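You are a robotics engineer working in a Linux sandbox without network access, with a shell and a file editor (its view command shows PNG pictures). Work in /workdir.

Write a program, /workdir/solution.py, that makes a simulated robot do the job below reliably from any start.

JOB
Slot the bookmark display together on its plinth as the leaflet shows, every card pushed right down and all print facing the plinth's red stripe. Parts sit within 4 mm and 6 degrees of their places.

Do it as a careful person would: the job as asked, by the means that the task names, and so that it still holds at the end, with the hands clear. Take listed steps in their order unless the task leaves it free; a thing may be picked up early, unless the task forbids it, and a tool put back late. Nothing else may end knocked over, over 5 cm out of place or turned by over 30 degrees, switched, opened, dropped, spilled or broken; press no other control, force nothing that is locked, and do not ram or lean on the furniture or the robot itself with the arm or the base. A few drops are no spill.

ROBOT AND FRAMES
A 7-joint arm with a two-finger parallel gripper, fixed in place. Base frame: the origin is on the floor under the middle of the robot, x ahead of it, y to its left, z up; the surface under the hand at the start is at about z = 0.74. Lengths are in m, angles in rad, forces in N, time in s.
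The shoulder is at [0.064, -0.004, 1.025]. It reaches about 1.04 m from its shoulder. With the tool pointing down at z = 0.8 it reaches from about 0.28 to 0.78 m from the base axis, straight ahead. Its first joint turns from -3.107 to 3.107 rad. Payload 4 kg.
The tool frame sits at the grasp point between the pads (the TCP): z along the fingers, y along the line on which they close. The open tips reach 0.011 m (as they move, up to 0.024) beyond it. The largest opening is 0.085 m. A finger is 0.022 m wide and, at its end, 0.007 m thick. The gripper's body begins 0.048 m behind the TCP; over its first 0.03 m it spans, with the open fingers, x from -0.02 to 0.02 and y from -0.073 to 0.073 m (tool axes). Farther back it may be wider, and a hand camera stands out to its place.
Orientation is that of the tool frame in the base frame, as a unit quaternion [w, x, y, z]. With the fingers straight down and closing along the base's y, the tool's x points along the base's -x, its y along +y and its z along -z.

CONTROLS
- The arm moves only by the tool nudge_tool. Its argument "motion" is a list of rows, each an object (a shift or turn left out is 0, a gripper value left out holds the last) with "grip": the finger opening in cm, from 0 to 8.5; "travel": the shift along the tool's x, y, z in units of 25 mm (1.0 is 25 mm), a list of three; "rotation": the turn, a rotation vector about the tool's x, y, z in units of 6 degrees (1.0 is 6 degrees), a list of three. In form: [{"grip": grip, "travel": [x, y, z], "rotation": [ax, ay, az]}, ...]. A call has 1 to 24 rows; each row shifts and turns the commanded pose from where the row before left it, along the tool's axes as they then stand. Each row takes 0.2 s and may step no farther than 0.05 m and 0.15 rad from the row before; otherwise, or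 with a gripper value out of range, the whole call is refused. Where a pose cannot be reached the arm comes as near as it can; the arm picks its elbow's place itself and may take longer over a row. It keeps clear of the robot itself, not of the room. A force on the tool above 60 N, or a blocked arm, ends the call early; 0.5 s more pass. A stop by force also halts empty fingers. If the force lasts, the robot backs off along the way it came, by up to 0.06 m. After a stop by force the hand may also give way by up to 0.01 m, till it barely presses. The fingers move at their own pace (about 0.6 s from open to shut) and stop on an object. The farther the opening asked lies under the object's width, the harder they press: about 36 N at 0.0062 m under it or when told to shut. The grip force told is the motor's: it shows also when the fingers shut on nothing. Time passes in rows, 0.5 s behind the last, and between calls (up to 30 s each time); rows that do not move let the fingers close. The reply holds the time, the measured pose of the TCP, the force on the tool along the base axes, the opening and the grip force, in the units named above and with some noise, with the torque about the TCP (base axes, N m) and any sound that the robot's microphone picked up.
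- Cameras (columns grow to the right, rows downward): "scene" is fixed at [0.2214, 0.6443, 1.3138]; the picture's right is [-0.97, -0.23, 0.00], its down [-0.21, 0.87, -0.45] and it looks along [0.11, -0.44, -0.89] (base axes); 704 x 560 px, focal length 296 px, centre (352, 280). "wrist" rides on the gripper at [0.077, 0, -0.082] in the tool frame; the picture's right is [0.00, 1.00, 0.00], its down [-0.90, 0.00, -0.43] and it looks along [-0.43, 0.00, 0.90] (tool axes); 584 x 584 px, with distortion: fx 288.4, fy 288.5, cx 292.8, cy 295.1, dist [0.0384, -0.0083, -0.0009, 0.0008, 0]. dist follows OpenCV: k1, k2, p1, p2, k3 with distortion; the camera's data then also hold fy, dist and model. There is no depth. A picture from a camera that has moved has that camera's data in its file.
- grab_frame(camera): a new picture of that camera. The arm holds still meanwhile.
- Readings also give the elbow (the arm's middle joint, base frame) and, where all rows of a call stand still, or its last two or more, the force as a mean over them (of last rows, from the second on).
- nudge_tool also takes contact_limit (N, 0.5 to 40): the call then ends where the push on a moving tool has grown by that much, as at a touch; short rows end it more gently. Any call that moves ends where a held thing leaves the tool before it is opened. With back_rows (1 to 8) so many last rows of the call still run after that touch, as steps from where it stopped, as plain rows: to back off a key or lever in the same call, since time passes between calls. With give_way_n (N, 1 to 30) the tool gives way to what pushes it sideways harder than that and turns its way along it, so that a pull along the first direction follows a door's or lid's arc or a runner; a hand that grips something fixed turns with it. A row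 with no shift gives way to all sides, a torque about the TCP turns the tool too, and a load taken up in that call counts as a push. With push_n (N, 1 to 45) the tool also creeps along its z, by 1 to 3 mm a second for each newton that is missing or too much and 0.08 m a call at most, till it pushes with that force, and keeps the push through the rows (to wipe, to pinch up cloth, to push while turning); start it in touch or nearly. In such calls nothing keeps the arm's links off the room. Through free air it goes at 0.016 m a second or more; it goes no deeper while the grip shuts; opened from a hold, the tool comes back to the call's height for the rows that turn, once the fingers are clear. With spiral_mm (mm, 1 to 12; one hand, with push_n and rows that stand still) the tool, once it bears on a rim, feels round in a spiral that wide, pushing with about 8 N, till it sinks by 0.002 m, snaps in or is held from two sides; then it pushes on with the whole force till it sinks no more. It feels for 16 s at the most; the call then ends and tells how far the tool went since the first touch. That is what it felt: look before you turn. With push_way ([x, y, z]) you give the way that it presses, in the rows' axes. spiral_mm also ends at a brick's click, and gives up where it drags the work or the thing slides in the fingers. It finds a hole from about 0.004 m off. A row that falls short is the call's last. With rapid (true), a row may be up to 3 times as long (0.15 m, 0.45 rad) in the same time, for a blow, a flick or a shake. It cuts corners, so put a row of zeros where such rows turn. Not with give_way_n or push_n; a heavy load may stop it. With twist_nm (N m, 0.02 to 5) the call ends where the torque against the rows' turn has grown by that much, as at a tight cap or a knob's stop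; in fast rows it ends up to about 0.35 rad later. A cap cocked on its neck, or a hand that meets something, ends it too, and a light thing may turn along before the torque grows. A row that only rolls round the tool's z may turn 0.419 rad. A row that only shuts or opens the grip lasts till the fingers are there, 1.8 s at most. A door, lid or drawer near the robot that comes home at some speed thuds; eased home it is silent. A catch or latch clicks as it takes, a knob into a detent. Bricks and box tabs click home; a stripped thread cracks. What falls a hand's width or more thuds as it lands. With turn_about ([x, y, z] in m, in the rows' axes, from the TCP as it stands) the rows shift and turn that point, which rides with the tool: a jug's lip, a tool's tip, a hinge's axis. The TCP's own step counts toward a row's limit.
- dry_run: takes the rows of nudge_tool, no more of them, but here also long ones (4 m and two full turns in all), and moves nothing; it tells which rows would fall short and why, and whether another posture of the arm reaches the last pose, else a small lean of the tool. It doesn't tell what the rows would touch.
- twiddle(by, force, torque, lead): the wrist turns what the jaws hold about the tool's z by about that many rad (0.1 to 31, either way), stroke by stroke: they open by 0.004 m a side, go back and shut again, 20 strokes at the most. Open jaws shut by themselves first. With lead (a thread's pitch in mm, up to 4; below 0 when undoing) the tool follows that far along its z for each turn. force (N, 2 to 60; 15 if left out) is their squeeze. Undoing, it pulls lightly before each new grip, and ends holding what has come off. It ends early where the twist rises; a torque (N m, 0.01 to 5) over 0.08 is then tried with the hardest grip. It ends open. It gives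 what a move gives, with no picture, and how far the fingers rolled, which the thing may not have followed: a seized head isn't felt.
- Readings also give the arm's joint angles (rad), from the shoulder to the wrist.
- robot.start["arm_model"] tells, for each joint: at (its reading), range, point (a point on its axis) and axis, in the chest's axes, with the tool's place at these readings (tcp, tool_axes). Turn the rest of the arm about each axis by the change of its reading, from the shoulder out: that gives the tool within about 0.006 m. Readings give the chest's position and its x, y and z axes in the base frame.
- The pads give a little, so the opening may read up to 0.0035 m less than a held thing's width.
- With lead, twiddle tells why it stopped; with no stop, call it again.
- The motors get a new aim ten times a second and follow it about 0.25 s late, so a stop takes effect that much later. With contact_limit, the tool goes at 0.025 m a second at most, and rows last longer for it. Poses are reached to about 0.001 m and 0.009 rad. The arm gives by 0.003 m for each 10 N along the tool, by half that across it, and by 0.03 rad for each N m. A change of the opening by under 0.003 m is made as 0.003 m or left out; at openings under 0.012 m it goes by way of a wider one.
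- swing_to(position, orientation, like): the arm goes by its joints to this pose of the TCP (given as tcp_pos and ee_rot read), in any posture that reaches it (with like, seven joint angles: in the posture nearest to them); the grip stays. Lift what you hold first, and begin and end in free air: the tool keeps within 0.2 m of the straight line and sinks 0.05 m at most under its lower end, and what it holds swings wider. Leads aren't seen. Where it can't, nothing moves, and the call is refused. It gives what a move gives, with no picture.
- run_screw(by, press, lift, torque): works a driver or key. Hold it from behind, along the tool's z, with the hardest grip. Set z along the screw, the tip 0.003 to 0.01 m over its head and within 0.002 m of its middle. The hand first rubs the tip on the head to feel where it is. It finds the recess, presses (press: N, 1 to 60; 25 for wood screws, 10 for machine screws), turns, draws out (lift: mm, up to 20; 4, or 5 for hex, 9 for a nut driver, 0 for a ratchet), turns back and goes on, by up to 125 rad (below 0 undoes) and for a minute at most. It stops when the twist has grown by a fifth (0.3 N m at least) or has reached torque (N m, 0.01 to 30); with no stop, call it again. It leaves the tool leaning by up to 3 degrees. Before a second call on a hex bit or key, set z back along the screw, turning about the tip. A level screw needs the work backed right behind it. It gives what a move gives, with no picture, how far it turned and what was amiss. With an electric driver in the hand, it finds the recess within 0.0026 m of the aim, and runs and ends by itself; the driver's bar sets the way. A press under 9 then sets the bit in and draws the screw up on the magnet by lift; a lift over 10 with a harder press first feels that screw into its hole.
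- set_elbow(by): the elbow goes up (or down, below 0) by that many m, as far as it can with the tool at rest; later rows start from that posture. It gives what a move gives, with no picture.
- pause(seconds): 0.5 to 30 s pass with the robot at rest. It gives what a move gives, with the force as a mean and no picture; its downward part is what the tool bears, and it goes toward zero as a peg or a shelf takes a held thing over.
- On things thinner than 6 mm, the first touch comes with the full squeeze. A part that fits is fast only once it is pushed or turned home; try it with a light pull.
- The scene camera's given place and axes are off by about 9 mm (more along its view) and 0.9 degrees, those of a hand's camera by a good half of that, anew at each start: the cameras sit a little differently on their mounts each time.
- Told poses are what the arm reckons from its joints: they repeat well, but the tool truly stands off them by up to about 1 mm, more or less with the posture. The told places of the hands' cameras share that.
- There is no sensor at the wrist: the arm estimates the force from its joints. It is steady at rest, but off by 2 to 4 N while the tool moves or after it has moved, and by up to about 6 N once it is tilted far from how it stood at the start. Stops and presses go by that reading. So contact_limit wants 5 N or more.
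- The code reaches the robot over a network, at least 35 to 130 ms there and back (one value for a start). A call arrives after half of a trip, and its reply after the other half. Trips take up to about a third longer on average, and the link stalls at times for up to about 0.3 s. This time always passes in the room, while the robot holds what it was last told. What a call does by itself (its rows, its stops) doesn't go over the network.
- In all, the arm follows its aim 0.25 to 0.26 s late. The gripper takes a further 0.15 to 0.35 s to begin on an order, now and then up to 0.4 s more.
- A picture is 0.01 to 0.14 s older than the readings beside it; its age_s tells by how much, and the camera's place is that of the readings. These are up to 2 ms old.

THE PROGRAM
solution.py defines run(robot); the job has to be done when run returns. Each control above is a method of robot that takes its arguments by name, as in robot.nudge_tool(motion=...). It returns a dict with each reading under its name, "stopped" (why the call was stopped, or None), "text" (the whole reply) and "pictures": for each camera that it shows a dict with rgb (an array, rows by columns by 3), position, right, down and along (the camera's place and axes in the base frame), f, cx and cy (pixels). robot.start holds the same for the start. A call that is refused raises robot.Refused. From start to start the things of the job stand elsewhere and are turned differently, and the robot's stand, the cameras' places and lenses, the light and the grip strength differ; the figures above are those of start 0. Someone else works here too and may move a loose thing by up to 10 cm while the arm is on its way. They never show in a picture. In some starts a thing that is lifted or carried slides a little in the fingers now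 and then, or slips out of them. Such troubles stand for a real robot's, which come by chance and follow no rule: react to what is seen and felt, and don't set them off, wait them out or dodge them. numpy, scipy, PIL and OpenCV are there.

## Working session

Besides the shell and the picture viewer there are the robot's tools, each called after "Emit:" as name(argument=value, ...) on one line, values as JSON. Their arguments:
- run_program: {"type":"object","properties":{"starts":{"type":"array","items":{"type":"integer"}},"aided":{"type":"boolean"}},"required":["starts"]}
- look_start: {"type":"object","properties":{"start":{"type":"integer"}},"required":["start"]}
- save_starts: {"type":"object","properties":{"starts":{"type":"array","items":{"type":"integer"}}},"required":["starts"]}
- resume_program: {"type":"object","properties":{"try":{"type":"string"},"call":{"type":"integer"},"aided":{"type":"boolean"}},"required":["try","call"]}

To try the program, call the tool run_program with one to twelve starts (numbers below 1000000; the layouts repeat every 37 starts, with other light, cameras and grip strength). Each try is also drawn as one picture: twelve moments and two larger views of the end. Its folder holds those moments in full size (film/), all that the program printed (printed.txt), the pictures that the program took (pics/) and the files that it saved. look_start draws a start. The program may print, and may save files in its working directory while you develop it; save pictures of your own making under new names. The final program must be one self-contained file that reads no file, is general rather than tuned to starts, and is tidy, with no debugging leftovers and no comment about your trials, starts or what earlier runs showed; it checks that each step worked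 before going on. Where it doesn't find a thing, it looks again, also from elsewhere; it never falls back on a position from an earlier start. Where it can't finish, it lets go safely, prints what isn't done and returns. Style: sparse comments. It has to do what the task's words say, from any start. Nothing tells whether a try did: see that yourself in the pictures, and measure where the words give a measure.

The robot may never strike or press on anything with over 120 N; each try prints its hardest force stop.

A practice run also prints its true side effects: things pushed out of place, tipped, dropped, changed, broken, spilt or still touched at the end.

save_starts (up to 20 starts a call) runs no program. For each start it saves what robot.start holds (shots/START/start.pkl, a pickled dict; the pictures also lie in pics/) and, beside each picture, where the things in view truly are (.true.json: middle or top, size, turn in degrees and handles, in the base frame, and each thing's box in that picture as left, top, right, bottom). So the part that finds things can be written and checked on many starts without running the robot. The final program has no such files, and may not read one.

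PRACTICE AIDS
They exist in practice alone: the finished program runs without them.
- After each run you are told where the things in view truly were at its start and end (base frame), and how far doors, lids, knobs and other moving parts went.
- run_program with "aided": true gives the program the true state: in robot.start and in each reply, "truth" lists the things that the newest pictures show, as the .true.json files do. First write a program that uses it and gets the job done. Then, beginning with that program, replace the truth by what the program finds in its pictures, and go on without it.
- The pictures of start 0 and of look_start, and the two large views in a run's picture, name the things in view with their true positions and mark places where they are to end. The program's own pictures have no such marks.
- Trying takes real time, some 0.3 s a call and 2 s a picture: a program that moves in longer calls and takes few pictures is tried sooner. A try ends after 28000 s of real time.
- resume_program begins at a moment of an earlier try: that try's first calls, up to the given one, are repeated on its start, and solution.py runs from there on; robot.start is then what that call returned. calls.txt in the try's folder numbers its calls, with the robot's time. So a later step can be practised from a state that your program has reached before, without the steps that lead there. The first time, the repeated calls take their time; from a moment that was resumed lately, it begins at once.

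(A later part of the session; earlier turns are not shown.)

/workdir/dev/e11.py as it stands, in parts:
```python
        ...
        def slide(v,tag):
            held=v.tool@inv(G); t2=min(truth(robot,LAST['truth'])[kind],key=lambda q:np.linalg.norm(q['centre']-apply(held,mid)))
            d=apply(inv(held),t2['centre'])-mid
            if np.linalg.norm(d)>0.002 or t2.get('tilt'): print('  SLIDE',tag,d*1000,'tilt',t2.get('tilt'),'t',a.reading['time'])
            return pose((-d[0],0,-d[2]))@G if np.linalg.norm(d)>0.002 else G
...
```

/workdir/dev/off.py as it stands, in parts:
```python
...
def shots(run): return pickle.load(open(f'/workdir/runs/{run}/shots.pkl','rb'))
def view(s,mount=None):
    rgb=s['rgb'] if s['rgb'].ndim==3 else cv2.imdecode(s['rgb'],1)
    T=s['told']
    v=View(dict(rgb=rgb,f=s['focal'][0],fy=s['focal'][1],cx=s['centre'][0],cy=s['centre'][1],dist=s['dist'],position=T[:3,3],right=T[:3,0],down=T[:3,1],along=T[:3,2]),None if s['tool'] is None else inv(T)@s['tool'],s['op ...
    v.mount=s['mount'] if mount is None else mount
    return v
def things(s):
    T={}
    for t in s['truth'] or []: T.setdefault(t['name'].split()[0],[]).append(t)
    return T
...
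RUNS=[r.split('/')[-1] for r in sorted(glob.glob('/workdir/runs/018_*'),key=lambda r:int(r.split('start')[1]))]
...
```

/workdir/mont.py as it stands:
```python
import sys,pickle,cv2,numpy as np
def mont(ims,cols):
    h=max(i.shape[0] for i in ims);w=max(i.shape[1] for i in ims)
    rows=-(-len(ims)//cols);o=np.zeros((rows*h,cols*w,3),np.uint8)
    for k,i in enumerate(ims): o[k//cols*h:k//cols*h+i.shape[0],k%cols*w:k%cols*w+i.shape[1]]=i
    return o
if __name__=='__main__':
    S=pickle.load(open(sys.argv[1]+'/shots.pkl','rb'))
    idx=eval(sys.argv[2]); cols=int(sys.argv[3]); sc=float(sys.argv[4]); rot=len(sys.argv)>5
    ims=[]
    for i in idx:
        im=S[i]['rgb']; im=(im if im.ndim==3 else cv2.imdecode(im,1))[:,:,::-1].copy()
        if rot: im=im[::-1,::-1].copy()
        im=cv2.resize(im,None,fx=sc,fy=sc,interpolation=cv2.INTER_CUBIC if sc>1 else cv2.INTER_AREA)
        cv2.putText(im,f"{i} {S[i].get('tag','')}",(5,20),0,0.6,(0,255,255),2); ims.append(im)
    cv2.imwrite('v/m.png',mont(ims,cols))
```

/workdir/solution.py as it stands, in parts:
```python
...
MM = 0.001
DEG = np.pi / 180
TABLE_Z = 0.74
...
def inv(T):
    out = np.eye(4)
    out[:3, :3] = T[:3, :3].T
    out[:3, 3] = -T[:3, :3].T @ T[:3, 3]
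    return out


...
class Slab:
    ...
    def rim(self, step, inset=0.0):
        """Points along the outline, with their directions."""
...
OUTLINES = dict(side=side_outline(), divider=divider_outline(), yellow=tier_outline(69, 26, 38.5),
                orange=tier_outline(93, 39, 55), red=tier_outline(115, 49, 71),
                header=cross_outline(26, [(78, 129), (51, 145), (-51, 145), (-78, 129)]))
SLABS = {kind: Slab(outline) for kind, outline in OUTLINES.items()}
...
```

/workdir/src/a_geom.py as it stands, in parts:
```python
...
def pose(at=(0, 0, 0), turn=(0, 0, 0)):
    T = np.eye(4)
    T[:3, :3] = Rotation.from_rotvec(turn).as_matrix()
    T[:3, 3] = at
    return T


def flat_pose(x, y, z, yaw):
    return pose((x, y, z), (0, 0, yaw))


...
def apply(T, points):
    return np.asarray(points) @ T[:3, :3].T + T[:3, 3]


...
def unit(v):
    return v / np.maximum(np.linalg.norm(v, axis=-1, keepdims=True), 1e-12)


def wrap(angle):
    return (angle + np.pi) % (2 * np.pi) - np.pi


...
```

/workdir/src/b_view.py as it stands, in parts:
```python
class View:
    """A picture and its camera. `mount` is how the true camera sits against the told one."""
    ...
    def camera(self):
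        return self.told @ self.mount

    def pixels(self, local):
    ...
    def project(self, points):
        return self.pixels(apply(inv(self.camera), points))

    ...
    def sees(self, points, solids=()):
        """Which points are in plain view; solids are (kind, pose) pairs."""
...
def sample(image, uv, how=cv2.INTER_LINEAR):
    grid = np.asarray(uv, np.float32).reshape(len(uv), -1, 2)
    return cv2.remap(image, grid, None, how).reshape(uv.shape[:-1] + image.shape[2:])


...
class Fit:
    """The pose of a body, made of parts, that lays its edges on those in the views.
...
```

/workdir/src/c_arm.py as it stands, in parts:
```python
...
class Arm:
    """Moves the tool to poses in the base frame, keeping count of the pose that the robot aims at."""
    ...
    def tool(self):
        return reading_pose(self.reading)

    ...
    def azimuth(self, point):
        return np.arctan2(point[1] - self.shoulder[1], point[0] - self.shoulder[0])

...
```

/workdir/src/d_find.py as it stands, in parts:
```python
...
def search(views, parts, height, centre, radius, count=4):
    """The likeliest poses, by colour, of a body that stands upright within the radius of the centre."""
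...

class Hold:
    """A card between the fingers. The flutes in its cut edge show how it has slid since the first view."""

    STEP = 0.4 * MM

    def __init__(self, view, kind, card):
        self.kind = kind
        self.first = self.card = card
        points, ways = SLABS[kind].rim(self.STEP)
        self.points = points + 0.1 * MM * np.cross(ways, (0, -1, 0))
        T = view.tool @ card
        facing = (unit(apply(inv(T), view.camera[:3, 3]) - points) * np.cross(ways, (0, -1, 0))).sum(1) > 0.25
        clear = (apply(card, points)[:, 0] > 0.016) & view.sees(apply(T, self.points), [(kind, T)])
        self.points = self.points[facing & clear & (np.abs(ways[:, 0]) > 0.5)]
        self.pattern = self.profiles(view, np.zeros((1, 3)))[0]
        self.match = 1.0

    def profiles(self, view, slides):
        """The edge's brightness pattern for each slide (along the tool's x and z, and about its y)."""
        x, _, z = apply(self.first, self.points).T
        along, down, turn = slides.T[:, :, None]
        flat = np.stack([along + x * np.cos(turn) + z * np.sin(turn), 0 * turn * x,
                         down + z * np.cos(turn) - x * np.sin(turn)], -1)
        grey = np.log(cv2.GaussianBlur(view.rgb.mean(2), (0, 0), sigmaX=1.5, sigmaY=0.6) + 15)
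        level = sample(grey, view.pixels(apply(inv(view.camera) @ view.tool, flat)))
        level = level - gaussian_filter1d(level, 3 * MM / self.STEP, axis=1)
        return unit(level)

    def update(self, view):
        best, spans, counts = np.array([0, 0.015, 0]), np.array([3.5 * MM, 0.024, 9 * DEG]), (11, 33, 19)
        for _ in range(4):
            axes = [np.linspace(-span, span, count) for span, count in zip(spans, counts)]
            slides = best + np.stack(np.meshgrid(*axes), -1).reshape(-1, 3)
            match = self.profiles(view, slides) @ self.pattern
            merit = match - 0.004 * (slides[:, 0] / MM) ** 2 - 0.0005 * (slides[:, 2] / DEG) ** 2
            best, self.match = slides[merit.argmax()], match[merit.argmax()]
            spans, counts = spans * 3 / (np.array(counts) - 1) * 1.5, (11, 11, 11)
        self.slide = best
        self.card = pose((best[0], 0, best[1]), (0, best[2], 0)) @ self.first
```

```bash
cd /workdir && python - <<'E'
s=open('src/d_find.py').read()
i=s.index('class Hold:')
s=s[:i]+'''class Hold:
    """A card between the fingers, seen edge-on. The flutes in its cut edge and the tip of its
    silhouette show how it has slid since the first view."""

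    STEP = 0.4 * MM
    ANGLES = np.arange(-32, 18, 0.1) * DEG

    def __init__(self, view, kind, card):
        self.kind = kind
        self.first = self.card = card
        self.slide, self.match = np.zeros(3), 1.0
        points, ways = SLABS[kind].rim(self.STEP)
        outward = np.cross(ways, (0, -1, 0))
        T = view.tool @ card
        facing = (unit(apply(inv(T), view.camera[:3, 3]) - points) * outward).sum(1) > 0.2
        clear = (apply(card, points)[:, 0] > 0.016) & view.sees(apply(T, points + 0.1 * MM * outward), [(kind, T)])
        self.points = points[facing & clear & (np.abs(ways[:, 0]) > 0.5)]
        self.corners = np.insert(cv2.convexHull(np.float32(SLABS[kind].outline))[:, 0], 1, 0, axis=1)
        self.pattern = self.flutes(view, np.zeros((1, 3)))[0]

    def moved(self, points, slides):
        """The card's points in the tool's frame, for each slide (along the tool's x and z, and about its y)."""
        x, _, z = apply(self.first, points).T
        along, down, turn = slides.T[:, :, None]
        return np.stack([along + x * np.cos(turn) + z * np.sin(turn), 0 * turn * x,
                         down + z * np.cos(turn) - x * np.sin(turn)], -1)

    def flutes(self, view, slides):
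        grey = np.log(cv2.GaussianBlur(view.rgb.mean(2), (0, 0), sigmaX=1.5, sigmaY=0.6) + 15)
        level = sample(grey, view.pixels(apply(inv(view.camera) @ view.tool, self.moved(self.points, slides))))
        return unit(level - gaussian_filter1d(level, 3 * MM / self.STEP, axis=1))

    def tips(self, view, slides):
        """How clearly the picture shows the card's silhouette ending where each slide has it end."""
        eye = apply(inv(view.tool), view.camera[:3, 3]) * (1, 0, 1)
        fan = eye + 0.15 * np.column_stack([np.sin(self.ANGLES), 0 * self.ANGLES, np.cos(self.ANGLES)])
        lines = fan + np.array([(0, y, 0) for y in (-0.008, 0, 0.008)])[:, None]
        left, middle, right = np.log(sample(view.rgb, view.project(apply(view.tool, lines))) + 15)
        odd = np.minimum(np.minimum(*(np.linalg.norm(middle - beside, axis=1) for beside in (left, right))), 0.8)
        ending = np.convolve(odd, np.repeat((-1, 0, 1), (15, 1, 15)) / 15, "same")
        rays = self.moved(self.corners, slides) - eye
        return np.interp(np.arctan2(rays[..., 0], rays[..., 2]).max(1), self.ANGLES[15:-15], ending[15:-15])

    def update(self, view):
        best, spans, counts = np.array([0, 0.015, 0]), np.array([3.5 * MM, 0.024, 9 * DEG]), (11, 49, 25)
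        for _ in range(4):
            axes = [np.linspace(-span, span, count) for span, count in zip(spans, counts)]
            slides = best + np.stack(np.meshgrid(*axes), -1).reshape(-1, 3)
            match = self.flutes(view, slides) @ self.pattern
            merit = (match + TIPW * self.tips(view, slides)
                     - 0.004 * (slides[:, 0] / MM) ** 2 - 0.0005 * (slides[:, 2] / DEG) ** 2)
            best, self.match = slides[merit.argmax()], match[merit.argmax()]
            spans, counts = spans * 4.5 / (np.array(counts) - 1), (11, 11, 11)
        self.slide = best
        self.card = pose((best[0], 0, best[1]), (0, best[2], 0)) @ self.first
TIPW=0.2
'''
open('src/d_find.py','w').write(s)
E
cat > /tmp/t3.py <<'E'
exec(open('/workdir/dev/off.py').read())
from multiprocessing import Pool
def card_from(t):
    k=t['name'].split()[0]
    o=SLABS[k].outline; mid=(o.min(0)+o.max(0))/2
    return flat_pose(*t['centre'][:2],0.746-o[:,1].min(),(t['yaw']+(90 if k in('side','divider') else 0))*DEG)@pose((-mid[0],0,0)),np.insert(mid,1,0)
def one(a):
    global TIPW
    run,TIPW=a
    S=shots(run); res=[]
    for i,s in enumerate(S):
        if not s['tag'].startswith('ref'): continue
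        k=s['tag'].split()[1]; v=view(s)
        t=min(things(s)[k],key=lambda q:np.linalg.norm(q['centre']-v.tool[:3,3]))
        C,mid=card_from(t)
        H=inv(v.tool)@C; H[1,3]=0
        h=Hold(v,k,H)
        for s2 in S[i+1:i+4]:
            if s2['tag'].split()[0] not in('high','hover','in'): break
            v2=view(s2); h.update(v2)
            t2=min(things(s2)[k],key=lambda q:np.linalg.norm(q['centre']-v2.tool[:3,3]))
            T=v2.tool@h.card
            d=apply(inv(T),t2['centre'])-mid
            tilt=np.degrees(np.arccos(T[2,2]))
            res.append((run,s2['tag'],k,h.match,d[0]*1e3,d[2]*1e3,tilt-t2.get('tilt',0),h.slide[1]*1e3,h.tips(v2,h.slide[None])[0]))
    return res
import os; print(os.cpu_count())
cv2.setNumThreads(1)
for w in (0,0.1,0.3):
    with Pool(4) as p: R=sum(p.map(one,[(r,w) for r in RUNS]),[])
    print('w',w)
    for k in OUTLINES:
        A=np.array([r[3:] for r in R if r[2]==k]); print(' ',k,len(A),'rms',np.sqrt((A[:,1:4]**2).mean(0)),'max',np.abs(A[:,1:4]).max(0),'tip',np.percentile(A[:,5],[10,50]))
    for r in R:
        if abs(r[4])>2 or abs(r[5])>2: print('    ',r[0],r[1],np.array(r[3:]))
E
OMP_NUM_THREADS=1 python /tmp/t3.py
```

```text
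2
w 0
  side 69 rms [1.02 1.44 0.99] max [3.49 7.11 5.23] tip [0.03 0.7 ]
  divider 24 rms [0.64 0.71 0.59] max [1.49 1.75 1.08] tip [0.53 0.65]
  yellow 30 rms [0.59 0.41 0.55] max [1.23 0.88 0.99] tip [0.42 0.6 ]
  orange 30 rms [0.82 0.45 0.52] max [1.95 0.9  1.11] tip [0.51 0.68]
  red 24 rms [1.12 0.43 0.79] max [2.78 1.15 1.95] tip [0.19 0.64]
  header 21 rms [0.55 0.3  0.33] max [1.12 0.62 0.78] tip [0.13 0.49]
     018_start0 high red [ 0.97  2.78 -0.29  1.49  0.14  0.14]
     018_start0 hover red [ 0.97  2.17 -0.12  1.37  0.14  0.06]
     018_start1 in red [ 0.79 -2.13  1.15  1.95  2.11  0.14]
     018_start2 high side [ 0.83 -2.71  2.19  3.2  23.81  0.01]
     018_start2 hover side [ 0.84 -3.26  2.17  3.57 24.41 -0.  ]
     018_start2 in side [ 0.82 -3.16  1.8   2.45 23.9  -0.02]
     018_start8 high side [ 0.74  0.1  -4.92  1.   24.63  0.06]
     018_start8 hover side [ 0.74 -1.49 -5.98  0.45 24.01  0.26]
     018_start8 in side [ 0.78 -3.49  7.11  5.23 35.56 -0.02]
w 0.1
  side 69 rms [1.52 4.24 0.92] max [ 7.06 33.85  5.77] tip [0.73 0.76]
  divider 24 rms [0.62 0.61 0.37] max [1.43 1.08 0.68] tip [0.67 0.74]
  yellow 30 rms [0.41 0.36 0.42] max [0.96 0.8  0.78] tip [0.57 0.76]
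  orange 30 rms [0.48 0.39 0.32] max [1.07 0.82 0.5 ] tip [0.69 0.77]
  red 24 rms [0.35 0.39 0.33] max [0.67 0.76 0.6 ] tip [0.65 0.75]
  header 21 rms [0.55 0.4  0.42] max [1.27 1.05 0.89] tip [0.22 0.54]
     018_start0 high side [ 0.94 -2.94 -0.54  1.02  4.14  0.76]
     018_start1 high side [ 0.97 -2.74 -0.9   1.15 -1.54  0.76]
     018_start2 hover side [ 0.78 -0.02  2.2   1.72 25.    0.57]
     018_start6 high side [ 0.99 -2.94 -0.98  0.7  -1.06  0.57]
     018_start8 high side [  0.74  -7.06 -33.85   5.77  -6.18   0.71]
     018_start8 hover side [ 0.75 -3.85 -6.67  0.7  23.03  0.76]
     018_start8 in side [ 0.73 -2.74 -2.85  1.31 26.64  0.78]
     018_start8 in side [ 0.97 -2.01  0.71  1.74  3.24  0.76]
     018_start9 high side [ 0.98 -3.15 -0.25  1.22 -0.7   0.76]
     018_start12 high side [ 0.99 -3.51 -1.79  1.04 -1.66  0.59]
w 0.3
  side 69 rms [1.45 1.17 0.64] max [4.23 5.5  1.75] tip [0.74 0.77]
  divider 24 rms [0.64 0.62 0.37] max [1.47 1.23 0.65] tip [0.67 0.74]
  yellow 30 rms [0.45 0.34 0.47] max [1.03 0.71 1.03] tip [0.58 0.76]
  orange 30 rms [0.48 0.39 0.32] max [1.07 0.71 0.43] tip [0.7  0.77]
  red 24 rms [0.37 0.4  0.33] max [0.84 0.76 0.62] tip [0.65 0.75]
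  header 21 rms [0.68 0.46 0.55] max [1.65 1.14 1.3 ] tip [0.22 0.55]
     018_start0 high side [ 0.94 -3.21 -0.68  1.09  3.97  0.78]
     018_start1 high side [ 0.97 -2.92 -0.83  1.26 -1.51  0.79]
     018_start2 hover side [ 0.76  0.81  2.39  1.31 25.29  0.75]
     018_start6 high side [ 0.98 -3.86 -1.32  0.95 -1.48  0.78]
     018_start8 high side [ 0.72 -2.54 -3.52  1.01 25.57  0.78]
     018_start8 hover side [ 0.74 -3.55 -5.5   0.86 24.15  0.76]
     018_start8 in side [ 0.73 -2.74 -2.83  1.31 26.67  0.78]
     018_start8 high side [ 0.98 -4.04 -1.03  1.52 -1.82  0.78]
     018_start8 hover side [ 0.99 -2.07 -0.2   1.7   3.    0.77]
     018_start8 in side [ 0.97 -2.02  0.73  1.75  3.25  0.77]
     018_start9 high side [ 0.98 -3.33 -0.27  1.34 -0.75  0.78]
     018_start12 high side [ 0.99 -4.23 -2.05  1.28 -2.    0.77]
```

```bash
cd /workdir && cat > /tmp/t4.py <<'E'
exec(open('/workdir/dev/off.py').read())
import json
rows=[]
for n in range(37):
    st=pickle.load(open(f'shots/{n}/start.pkl','rb'))
    class R: start=st
    a=Arm(R)
    sc=View(st['pictures']['scene']); eye,along=sc.told[:3,3],sc.told[:3,2]
    look=eye+along*(TABLE_Z-eye[2])/along[2]
    T={}
    for f in glob.glob(f'shots/{n}/pics/*.true.json'):
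        d=json.load(open(f)); d=d if isinstance(d,list) else d.get('things',d)
        X={}
        for t in d: X.setdefault(t['name'].split()[0],[]).append(t)
        for k,v in X.items():
            if len(v)>=len(T.get(k,[])): T[k]=v
    def pa(k):
        if k not in T: return '     -        '
        c=np.array(T[k][0]['centre']); az=a.azimuth(c); return f"{az/DEG:4.0f} {np.linalg.norm((c-a.shoulder)[:2]):.2f} {wrap(T[k][0]['yaw']*DEG-az)/DEG:5.0f}"
    print(n,f'look {a.azimuth(look)/DEG:4.0f} {np.linalg.norm((look-a.shoulder)[:2]):.2f} hand {a.azimuth(st["tcp_pos"])/DEG:4.0f} {st["tcp_pos"][2]:.2f}','P',pa('display'),'| Y',pa('yellow'),'| H',pa('header'),'| D',pa('divider'),'| L',pa('bookmark'), a.shoulder[2].round(2))
print(a.limits)
E
python /tmp/t4.py
```

```text
0 look   58 0.43 hand   46 0.98 P   53 0.58    81 | Y   25 0.57   -51 | H   32 0.69   -58 | D   71 0.67   -84 | L   53 0.86   -94 1.02
1 look   61 0.53 hand   47 1.01 P   59 0.54   -84 | Y   34 0.45   -84 | H   36 0.59   -86 | D   83 0.58  -131 | L   52 0.77  -106 1.02
2 look   65 0.45 hand   97 0.99 P   56 0.57    46 | Y   23 0.44   -70 | H   28 0.57   -75 | D   79 0.57  -114 | L      -         1.02
3 look   52 0.30 hand   74 1.00 P   57 0.53    -7 | Y   29 0.44   -82 | H   31 0.58   -84 | D   78 0.61  -109 | L      -         1.02
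4 look   98 0.39 hand   97 1.06 P   54 0.59   157 | Y   29 0.53   -49 | H   37 0.65   -57 | D   77 0.61  -134 | L      -         1.02
5 look   51 0.68 hand   35 1.04 P   45 0.57   161 | Y   19 0.58   -34 | H   29 0.67   -44 | D   67 0.58  -135 | L   44 0.86   -99 1.02
6 look   42 0.22 hand   83 0.98 P   48 0.49   134 | Y   12 0.44   -50 | H   21 0.56   -59 | D   74 0.52   -97 | L      -         1.02
7 look   63 0.30 hand  102 1.07 P   57 0.58   -70 | Y   34 0.50  -104 | H   31 0.64  -101 | D   78 0.66  -155 | L      -         1.02
8 look   88 0.39 hand   99 1.08 P   55 0.55   171 | Y   24 0.52   -53 | H   32 0.64   -61 | D   75 0.62  -126 | L      -         1.02
9 look   54 0.70 hand   33 1.07 P   54 0.43     7 | Y   28 0.47   -70 | H   32 0.60   -74 | D   77 0.59   -95 | L   48 0.75   -97 1.02
10 look   63 0.42 hand   89 1.02 P   53 0.63   -37 | Y   31 0.49   -78 | H   33 0.64   -80 | D   75 0.63  -134 | L      -         1.02
11 look   62 0.44 hand   91 1.00 P   48 0.57    15 | Y   25 0.49   -78 | H   27 0.63   -80 | D   71 0.65  -148 | L      -         1.02
12 look   35 0.73 hand   31 1.00 P   50 0.55   162 | Y   23 0.56   -47 | H   31 0.67   -55 | D   72 0.57  -129 | L      -         1.02
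13 look   53 0.64 hand   40 1.01 P   58 0.58  -105 | Y   34 0.59   -58 | H   40 0.71   -64 | D   77 0.63  -146 | L   47 0.88   -95 1.02
14 look   37 0.62 hand   36 1.08 P   49 0.54  -172 | Y   11 0.60   -27 | H   22 0.68   -38 | D   67 0.57  -110 | L      -         1.02
15 look   26 0.36 hand   37 1.02 P   43 0.54  -165 | Y   13 0.47   -40 | H   24 0.57   -51 | D   66 0.61  -102 | L   43 0.81   -95 1.02
16 look   47 0.37 hand   39 1.06 P   47 0.54   -81 | Y   25 0.48   -91 | H   25 0.63   -91 | D   75 0.60  -110 | L   42 0.76   -89 1.02
17 look   37 0.62 hand   30 1.06 P   47 0.54   176 | Y   26 0.51   -82 | H   28 0.65   -84 | D   72 0.61  -111 | L   49 0.80  -102 1.02
18 look   63 0.43 hand   89 1.00 P   59 0.56   158 | Y   39 0.45   -82 | H   41 0.59   -84 | D   77 0.67  -144 | L      -         1.02
19 look   46 0.70 hand   13 1.08 P   63 0.52   166 | Y   40 0.53   -75 | H   43 0.67   -78 | D   76 0.71  -127 | L      -         1.02
20 look   18 0.42 hand   65 1.04 P   59 0.46  -102 | Y   28 0.46   -80 | H   30 0.60   -82 | D   83 0.48  -128 | L   57 0.79  -113 1.02
21 look   37 0.34 hand   73 1.01 P   39 0.51    34 | Y   11 0.44   -83 | H   13 0.58   -85 | D   67 0.48  -117 | L      -         1.02
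22 look   74 0.51 hand   79 1.01 P   42 0.44   -91 | Y   15 0.50   -66 | H   20 0.63   -71 | D   73 0.42  -104 | L      -         1.02
23 look   42 0.57 hand   27 1.03 P   56 0.60   -99 | Y   30 0.45   -97 | H   28 0.59   -95 | D   75 0.61  -118 | L      -         1.02
24 look   36 0.64 hand   11 1.02 P   45 0.46   171 | Y   16 0.44   -88 | H   16 0.58   -88 | D   70 0.44  -114 | L      -         1.02
25 look   44 0.33 hand   18 1.03 P   36 0.48    -2 | Y   14 0.47   -89 | H   14 0.62   -89 | D   66 0.55   -81 | L      -         1.02
26 look   52 0.42 hand   22 1.00 P   46 0.51   -87 | Y   20 0.56   -61 | H   25 0.69   -66 | D   68 0.64  -111 | L      -         1.02
27 look   44 0.53 hand   57 1.03 P   43 0.59   -77 | Y   24 0.59   -85 | H   25 0.73   -86 | D   69 0.61   -87 | L      -         1.02
28 look   47 0.48 hand   71 1.03 P   55 0.47   -88 | Y   23 0.43   -76 | H   26 0.57   -79 | D   77 0.61  -129 | L      -         1.02
29 look   54 0.47 hand   56 1.00 P   48 0.59   114 | Y   23 0.54   -96 | H   22 0.69   -95 | D   72 0.56  -127 | L   44 0.82   -90 1.02
30 look   38 0.70 hand   29 0.99 P   52 0.61   148 | Y   24 0.49   -73 | H   28 0.63   -77 | D   74 0.59  -132 | L      -         1.02
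31 look   69 0.26 hand   12 0.98 P   48 0.47    82 | Y   23 0.43   -84 | H   24 0.57   -85 | D   73 0.56  -104 | L      -         1.02
32 look   67 0.39 hand   52 0.99 P   56 0.56  -155 | Y   30 0.49   -96 | H   29 0.63   -95 | D   81 0.58  -140 | L   50 0.81   -88 1.02
33 look   49 0.35 hand   18 0.99 P   49 0.51   -80 | Y   22 0.51   -58 | H   29 0.63   -65 | D   76 0.58  -150 | L      -         1.02
34 look   72 0.15 hand   94 1.01 P   59 0.42    85 | Y   34 0.47   -83 | H   36 0.61   -85 | D   84 0.56  -134 | L      -         1.02
35 look   41 0.62 hand   37 1.04 P   49 0.54   116 | Y   17 0.51   -53 | H   25 0.63   -61 | D   74 0.51  -119 | L   41 0.83   -80 1.02
36 look   89 0.34 hand   85 1.00 P   57 0.49   -97 | Y   22 0.39   -75 | H   26 0.53   -79 | D   79 0.57  -105 | L      -         1.02
[[-3.05  3.05]
 [-2.2   2.2 ]
 [-3.05  3.05]
 [ 0.03  2.53]
 [-3.05  3.05]
 [-2.04  2.04]
 [-3.05  3.05]]
```

```bash
cd /workdir && cat > /tmp/t5.py <<'E'
exec(open('/workdir/dev/off.py').read())
import json
FREE=(0.05,0.05,0.01,0.02,0.02,0.5); PL=[('plinth',np.eye(4))]
for n in range(37):
    st=pickle.load(open(f'shots/{n}/start.pkl','rb'))
    sc=View(st['pictures']['scene']); eye,along=sc.told[:3,3],sc.told[:3,2]
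    look=eye+along*(TABLE_Z-eye[2])/along[2]
    d=sum([ (lambda d: d if isinstance(d,list) else d.get('things',d))(json.load(open(f))) for f in glob.glob(f'shots/{n}/pics/*.true.json')],[])
    t=[t for t in d if t['name'].startswith('display')][0]
    t0=time.time()
    G=search([sc],PL,PLINTH_TOP,look,0.5)
    F=[Fit([sc],PL,g,(0.012,0.012,0,0,0,0.08),FREE) for g in G]
    print(n,[(round(np.linalg.norm(f.pose[:2,3]-t['centre'][:2])*1000),round(f.share,2),f.count) for f in F],round(time.time()-t0,1))
E
python /tmp/t5.py
```

```text
0 [(9, np.float64(1.0), 450), (22, np.float64(0.59), 450), (31, np.float64(0.64), 450), (5, np.float64(0.6), 450)] 0.3
1 [(10, np.float64(1.0), 450), (2, np.float64(0.59), 450), (27, np.float64(0.58), 450), (28, np.float64(0.58), 450)] 0.3
2 [(2, np.float64(1.0), 450), (23, np.float64(0.59), 450), (27, np.float64(0.59), 450), (8, np.float64(0.6), 450)] 0.3
3 [(11, np.float64(1.0), 450), (27, np.float64(0.59), 450), (28, np.float64(0.58), 450), (19, np.float64(0.6), 450)] 0.3
4 [(11, np.float64(1.0), 450), (30, np.float64(0.58), 450), (25, np.float64(0.58), 450), (4, np.float64(0.6), 450)] 0.3
5 [(20, np.float64(1.0), 450), (6, np.float64(0.64), 450), (23, np.float64(0.61), 450), (45, np.float64(0.6), 450)] 0.3
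6 [(6, np.float64(1.0), 450), (30, np.float64(0.59), 450), (21, np.float64(0.6), 450), (6, np.float64(0.6), 450)] 0.3
7 [(10, np.float64(1.0), 450), (2, np.float64(0.59), 450), (27, np.float64(0.58), 450), (27, np.float64(0.58), 450)] 0.3
8 [(9, np.float64(1.0), 450), (25, np.float64(0.59), 450), (17, np.float64(0.6), 450), (28, np.float64(0.59), 450)] 0.3
9 [(17, np.float64(1.0), 450), (13, np.float64(0.74), 450), (39, np.float64(0.59), 450), (687, np.float64(0.13), 363)] 0.3
10 [(5, np.float64(1.0), 450), (25, np.float64(0.58), 450), (26, np.float64(0.59), 450), (3, np.float64(0.66), 450)] 0.3
11 [(10, np.float64(1.0), 450), (11, np.float64(0.6), 450), (35, np.float64(0.61), 450), (15, np.float64(0.58), 450)] 0.3
12 [(14, np.float64(1.0), 450), (16, np.float64(0.6), 450), (12, np.float64(0.59), 450), (39, np.float64(0.59), 450)] 0.3
13 [(7, np.float64(1.0), 450), (23, np.float64(0.64), 450), (28, np.float64(0.59), 450), (2, np.float64(0.6), 450)] 0.3
14 [(7, np.float64(1.0), 450), (31, np.float64(0.59), 450), (20, np.float64(0.59), 450), (13, np.float64(0.59), 450)] 0.3
15 [(6, np.float64(1.0), 450), (7, np.float64(0.66), 450), (20, np.float64(0.59), 450), (6, np.float64(1.0), 450)] 0.3
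16 [(10, np.float64(1.0), 450), (5, np.float64(0.59), 450), (10, np.float64(1.0), 450), (32, np.float64(0.58), 450)] 0.3
17 [(20, np.float64(1.0), 450), (12, np.float64(0.6), 450), (237, np.float64(0.16), 450), (215, np.float64(0.17), 450)] 0.3
18 [(15, np.float64(1.0), 450), (12, np.float64(0.59), 450), (39, np.float64(0.59), 450), (18, np.float64(0.6), 450)] 0.3
19 [(21, np.float64(1.0), 450), (37, np.float64(0.59), 450), (28, np.float64(0.59), 450), (21, np.float64(0.66), 450)] 0.3
20 [(13, np.float64(1.0), 450), (18, np.float64(0.73), 450), (16, np.float64(0.6), 450), (37, np.float64(0.58), 450)] 0.3
21 [(13, np.float64(1.0), 450), (13, np.float64(1.0), 450), (37, np.float64(0.59), 450), (14, np.float64(0.63), 450)] 0.3
22 [(2, np.float64(1.0), 450), (733, np.float64(0.13), 450), (733, np.float64(0.19), 450), (722, np.float64(0.08), 450)] 0.3
23 [(24, np.float64(1.0), 450), (27, np.float64(0.6), 450), (50, np.float64(0.59), 450), (3, np.float64(0.59), 450)] 0.3
24 [(11, np.float64(1.0), 450), (10, np.float64(0.66), 450), (11, np.float64(1.0), 450), (29, np.float64(0.58), 450)] 0.3
25 [(3, np.float64(0.97), 450), (9, np.float64(0.6), 450), (309, np.float64(0.36), 450), (3, np.float64(0.97), 450)] 0.3
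26 [(7, np.float64(1.0), 450), (10, np.float64(0.59), 450), (7, np.float64(1.0), 450), (33, np.float64(0.62), 450)] 0.3
27 [(12, np.float64(1.0), 450), (34, np.float64(0.59), 450), (19, np.float64(0.58), 450), (18, np.float64(0.59), 450)] 0.3
28 [(4, np.float64(1.0), 450), (27, np.float64(0.59), 450), (24, np.float64(0.59), 450), (5, np.float64(0.59), 450)] 0.3
29 [(7, np.float64(1.0), 450), (14, np.float64(0.59), 450), (22, np.float64(0.59), 450), (30, np.float64(0.58), 450)] 0.3
30 [(19, np.float64(1.0), 450), (31, np.float64(0.6), 450), (32, np.float64(0.59), 450), (27, np.float64(0.62), 450)] 0.3
31 [(6, np.float64(1.0), 450), (7, np.float64(0.59), 450), (31, np.float64(0.63), 450), (6, np.float64(1.0), 450)] 0.3
32 [(10, np.float64(1.0), 450), (33, np.float64(0.59), 450), (19, np.float64(0.63), 450), (16, np.float64(0.6), 450)] 0.3
33 [(5, np.float64(1.0), 450), (20, np.float64(0.64), 450), (30, np.float64(0.6), 450), (11, np.float64(0.6), 450)] 0.3
34 [(7, np.float64(1.0), 450), (15, np.float64(0.6), 450), (24, np.float64(0.59), 450), (29, np.float64(0.59), 450)] 0.3
35 [(10, np.float64(1.0), 450), (10, np.float64(1.0), 450), (27, np.float64(0.59), 450), (28, np.float64(0.64), 450)] 0.3
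36 [(12, np.float64(1.0), 450), (23, np.float64(0.58), 450), (20, np.float64(0.59), 450), (32, np.float64(0.63), 450)] 0.3
```

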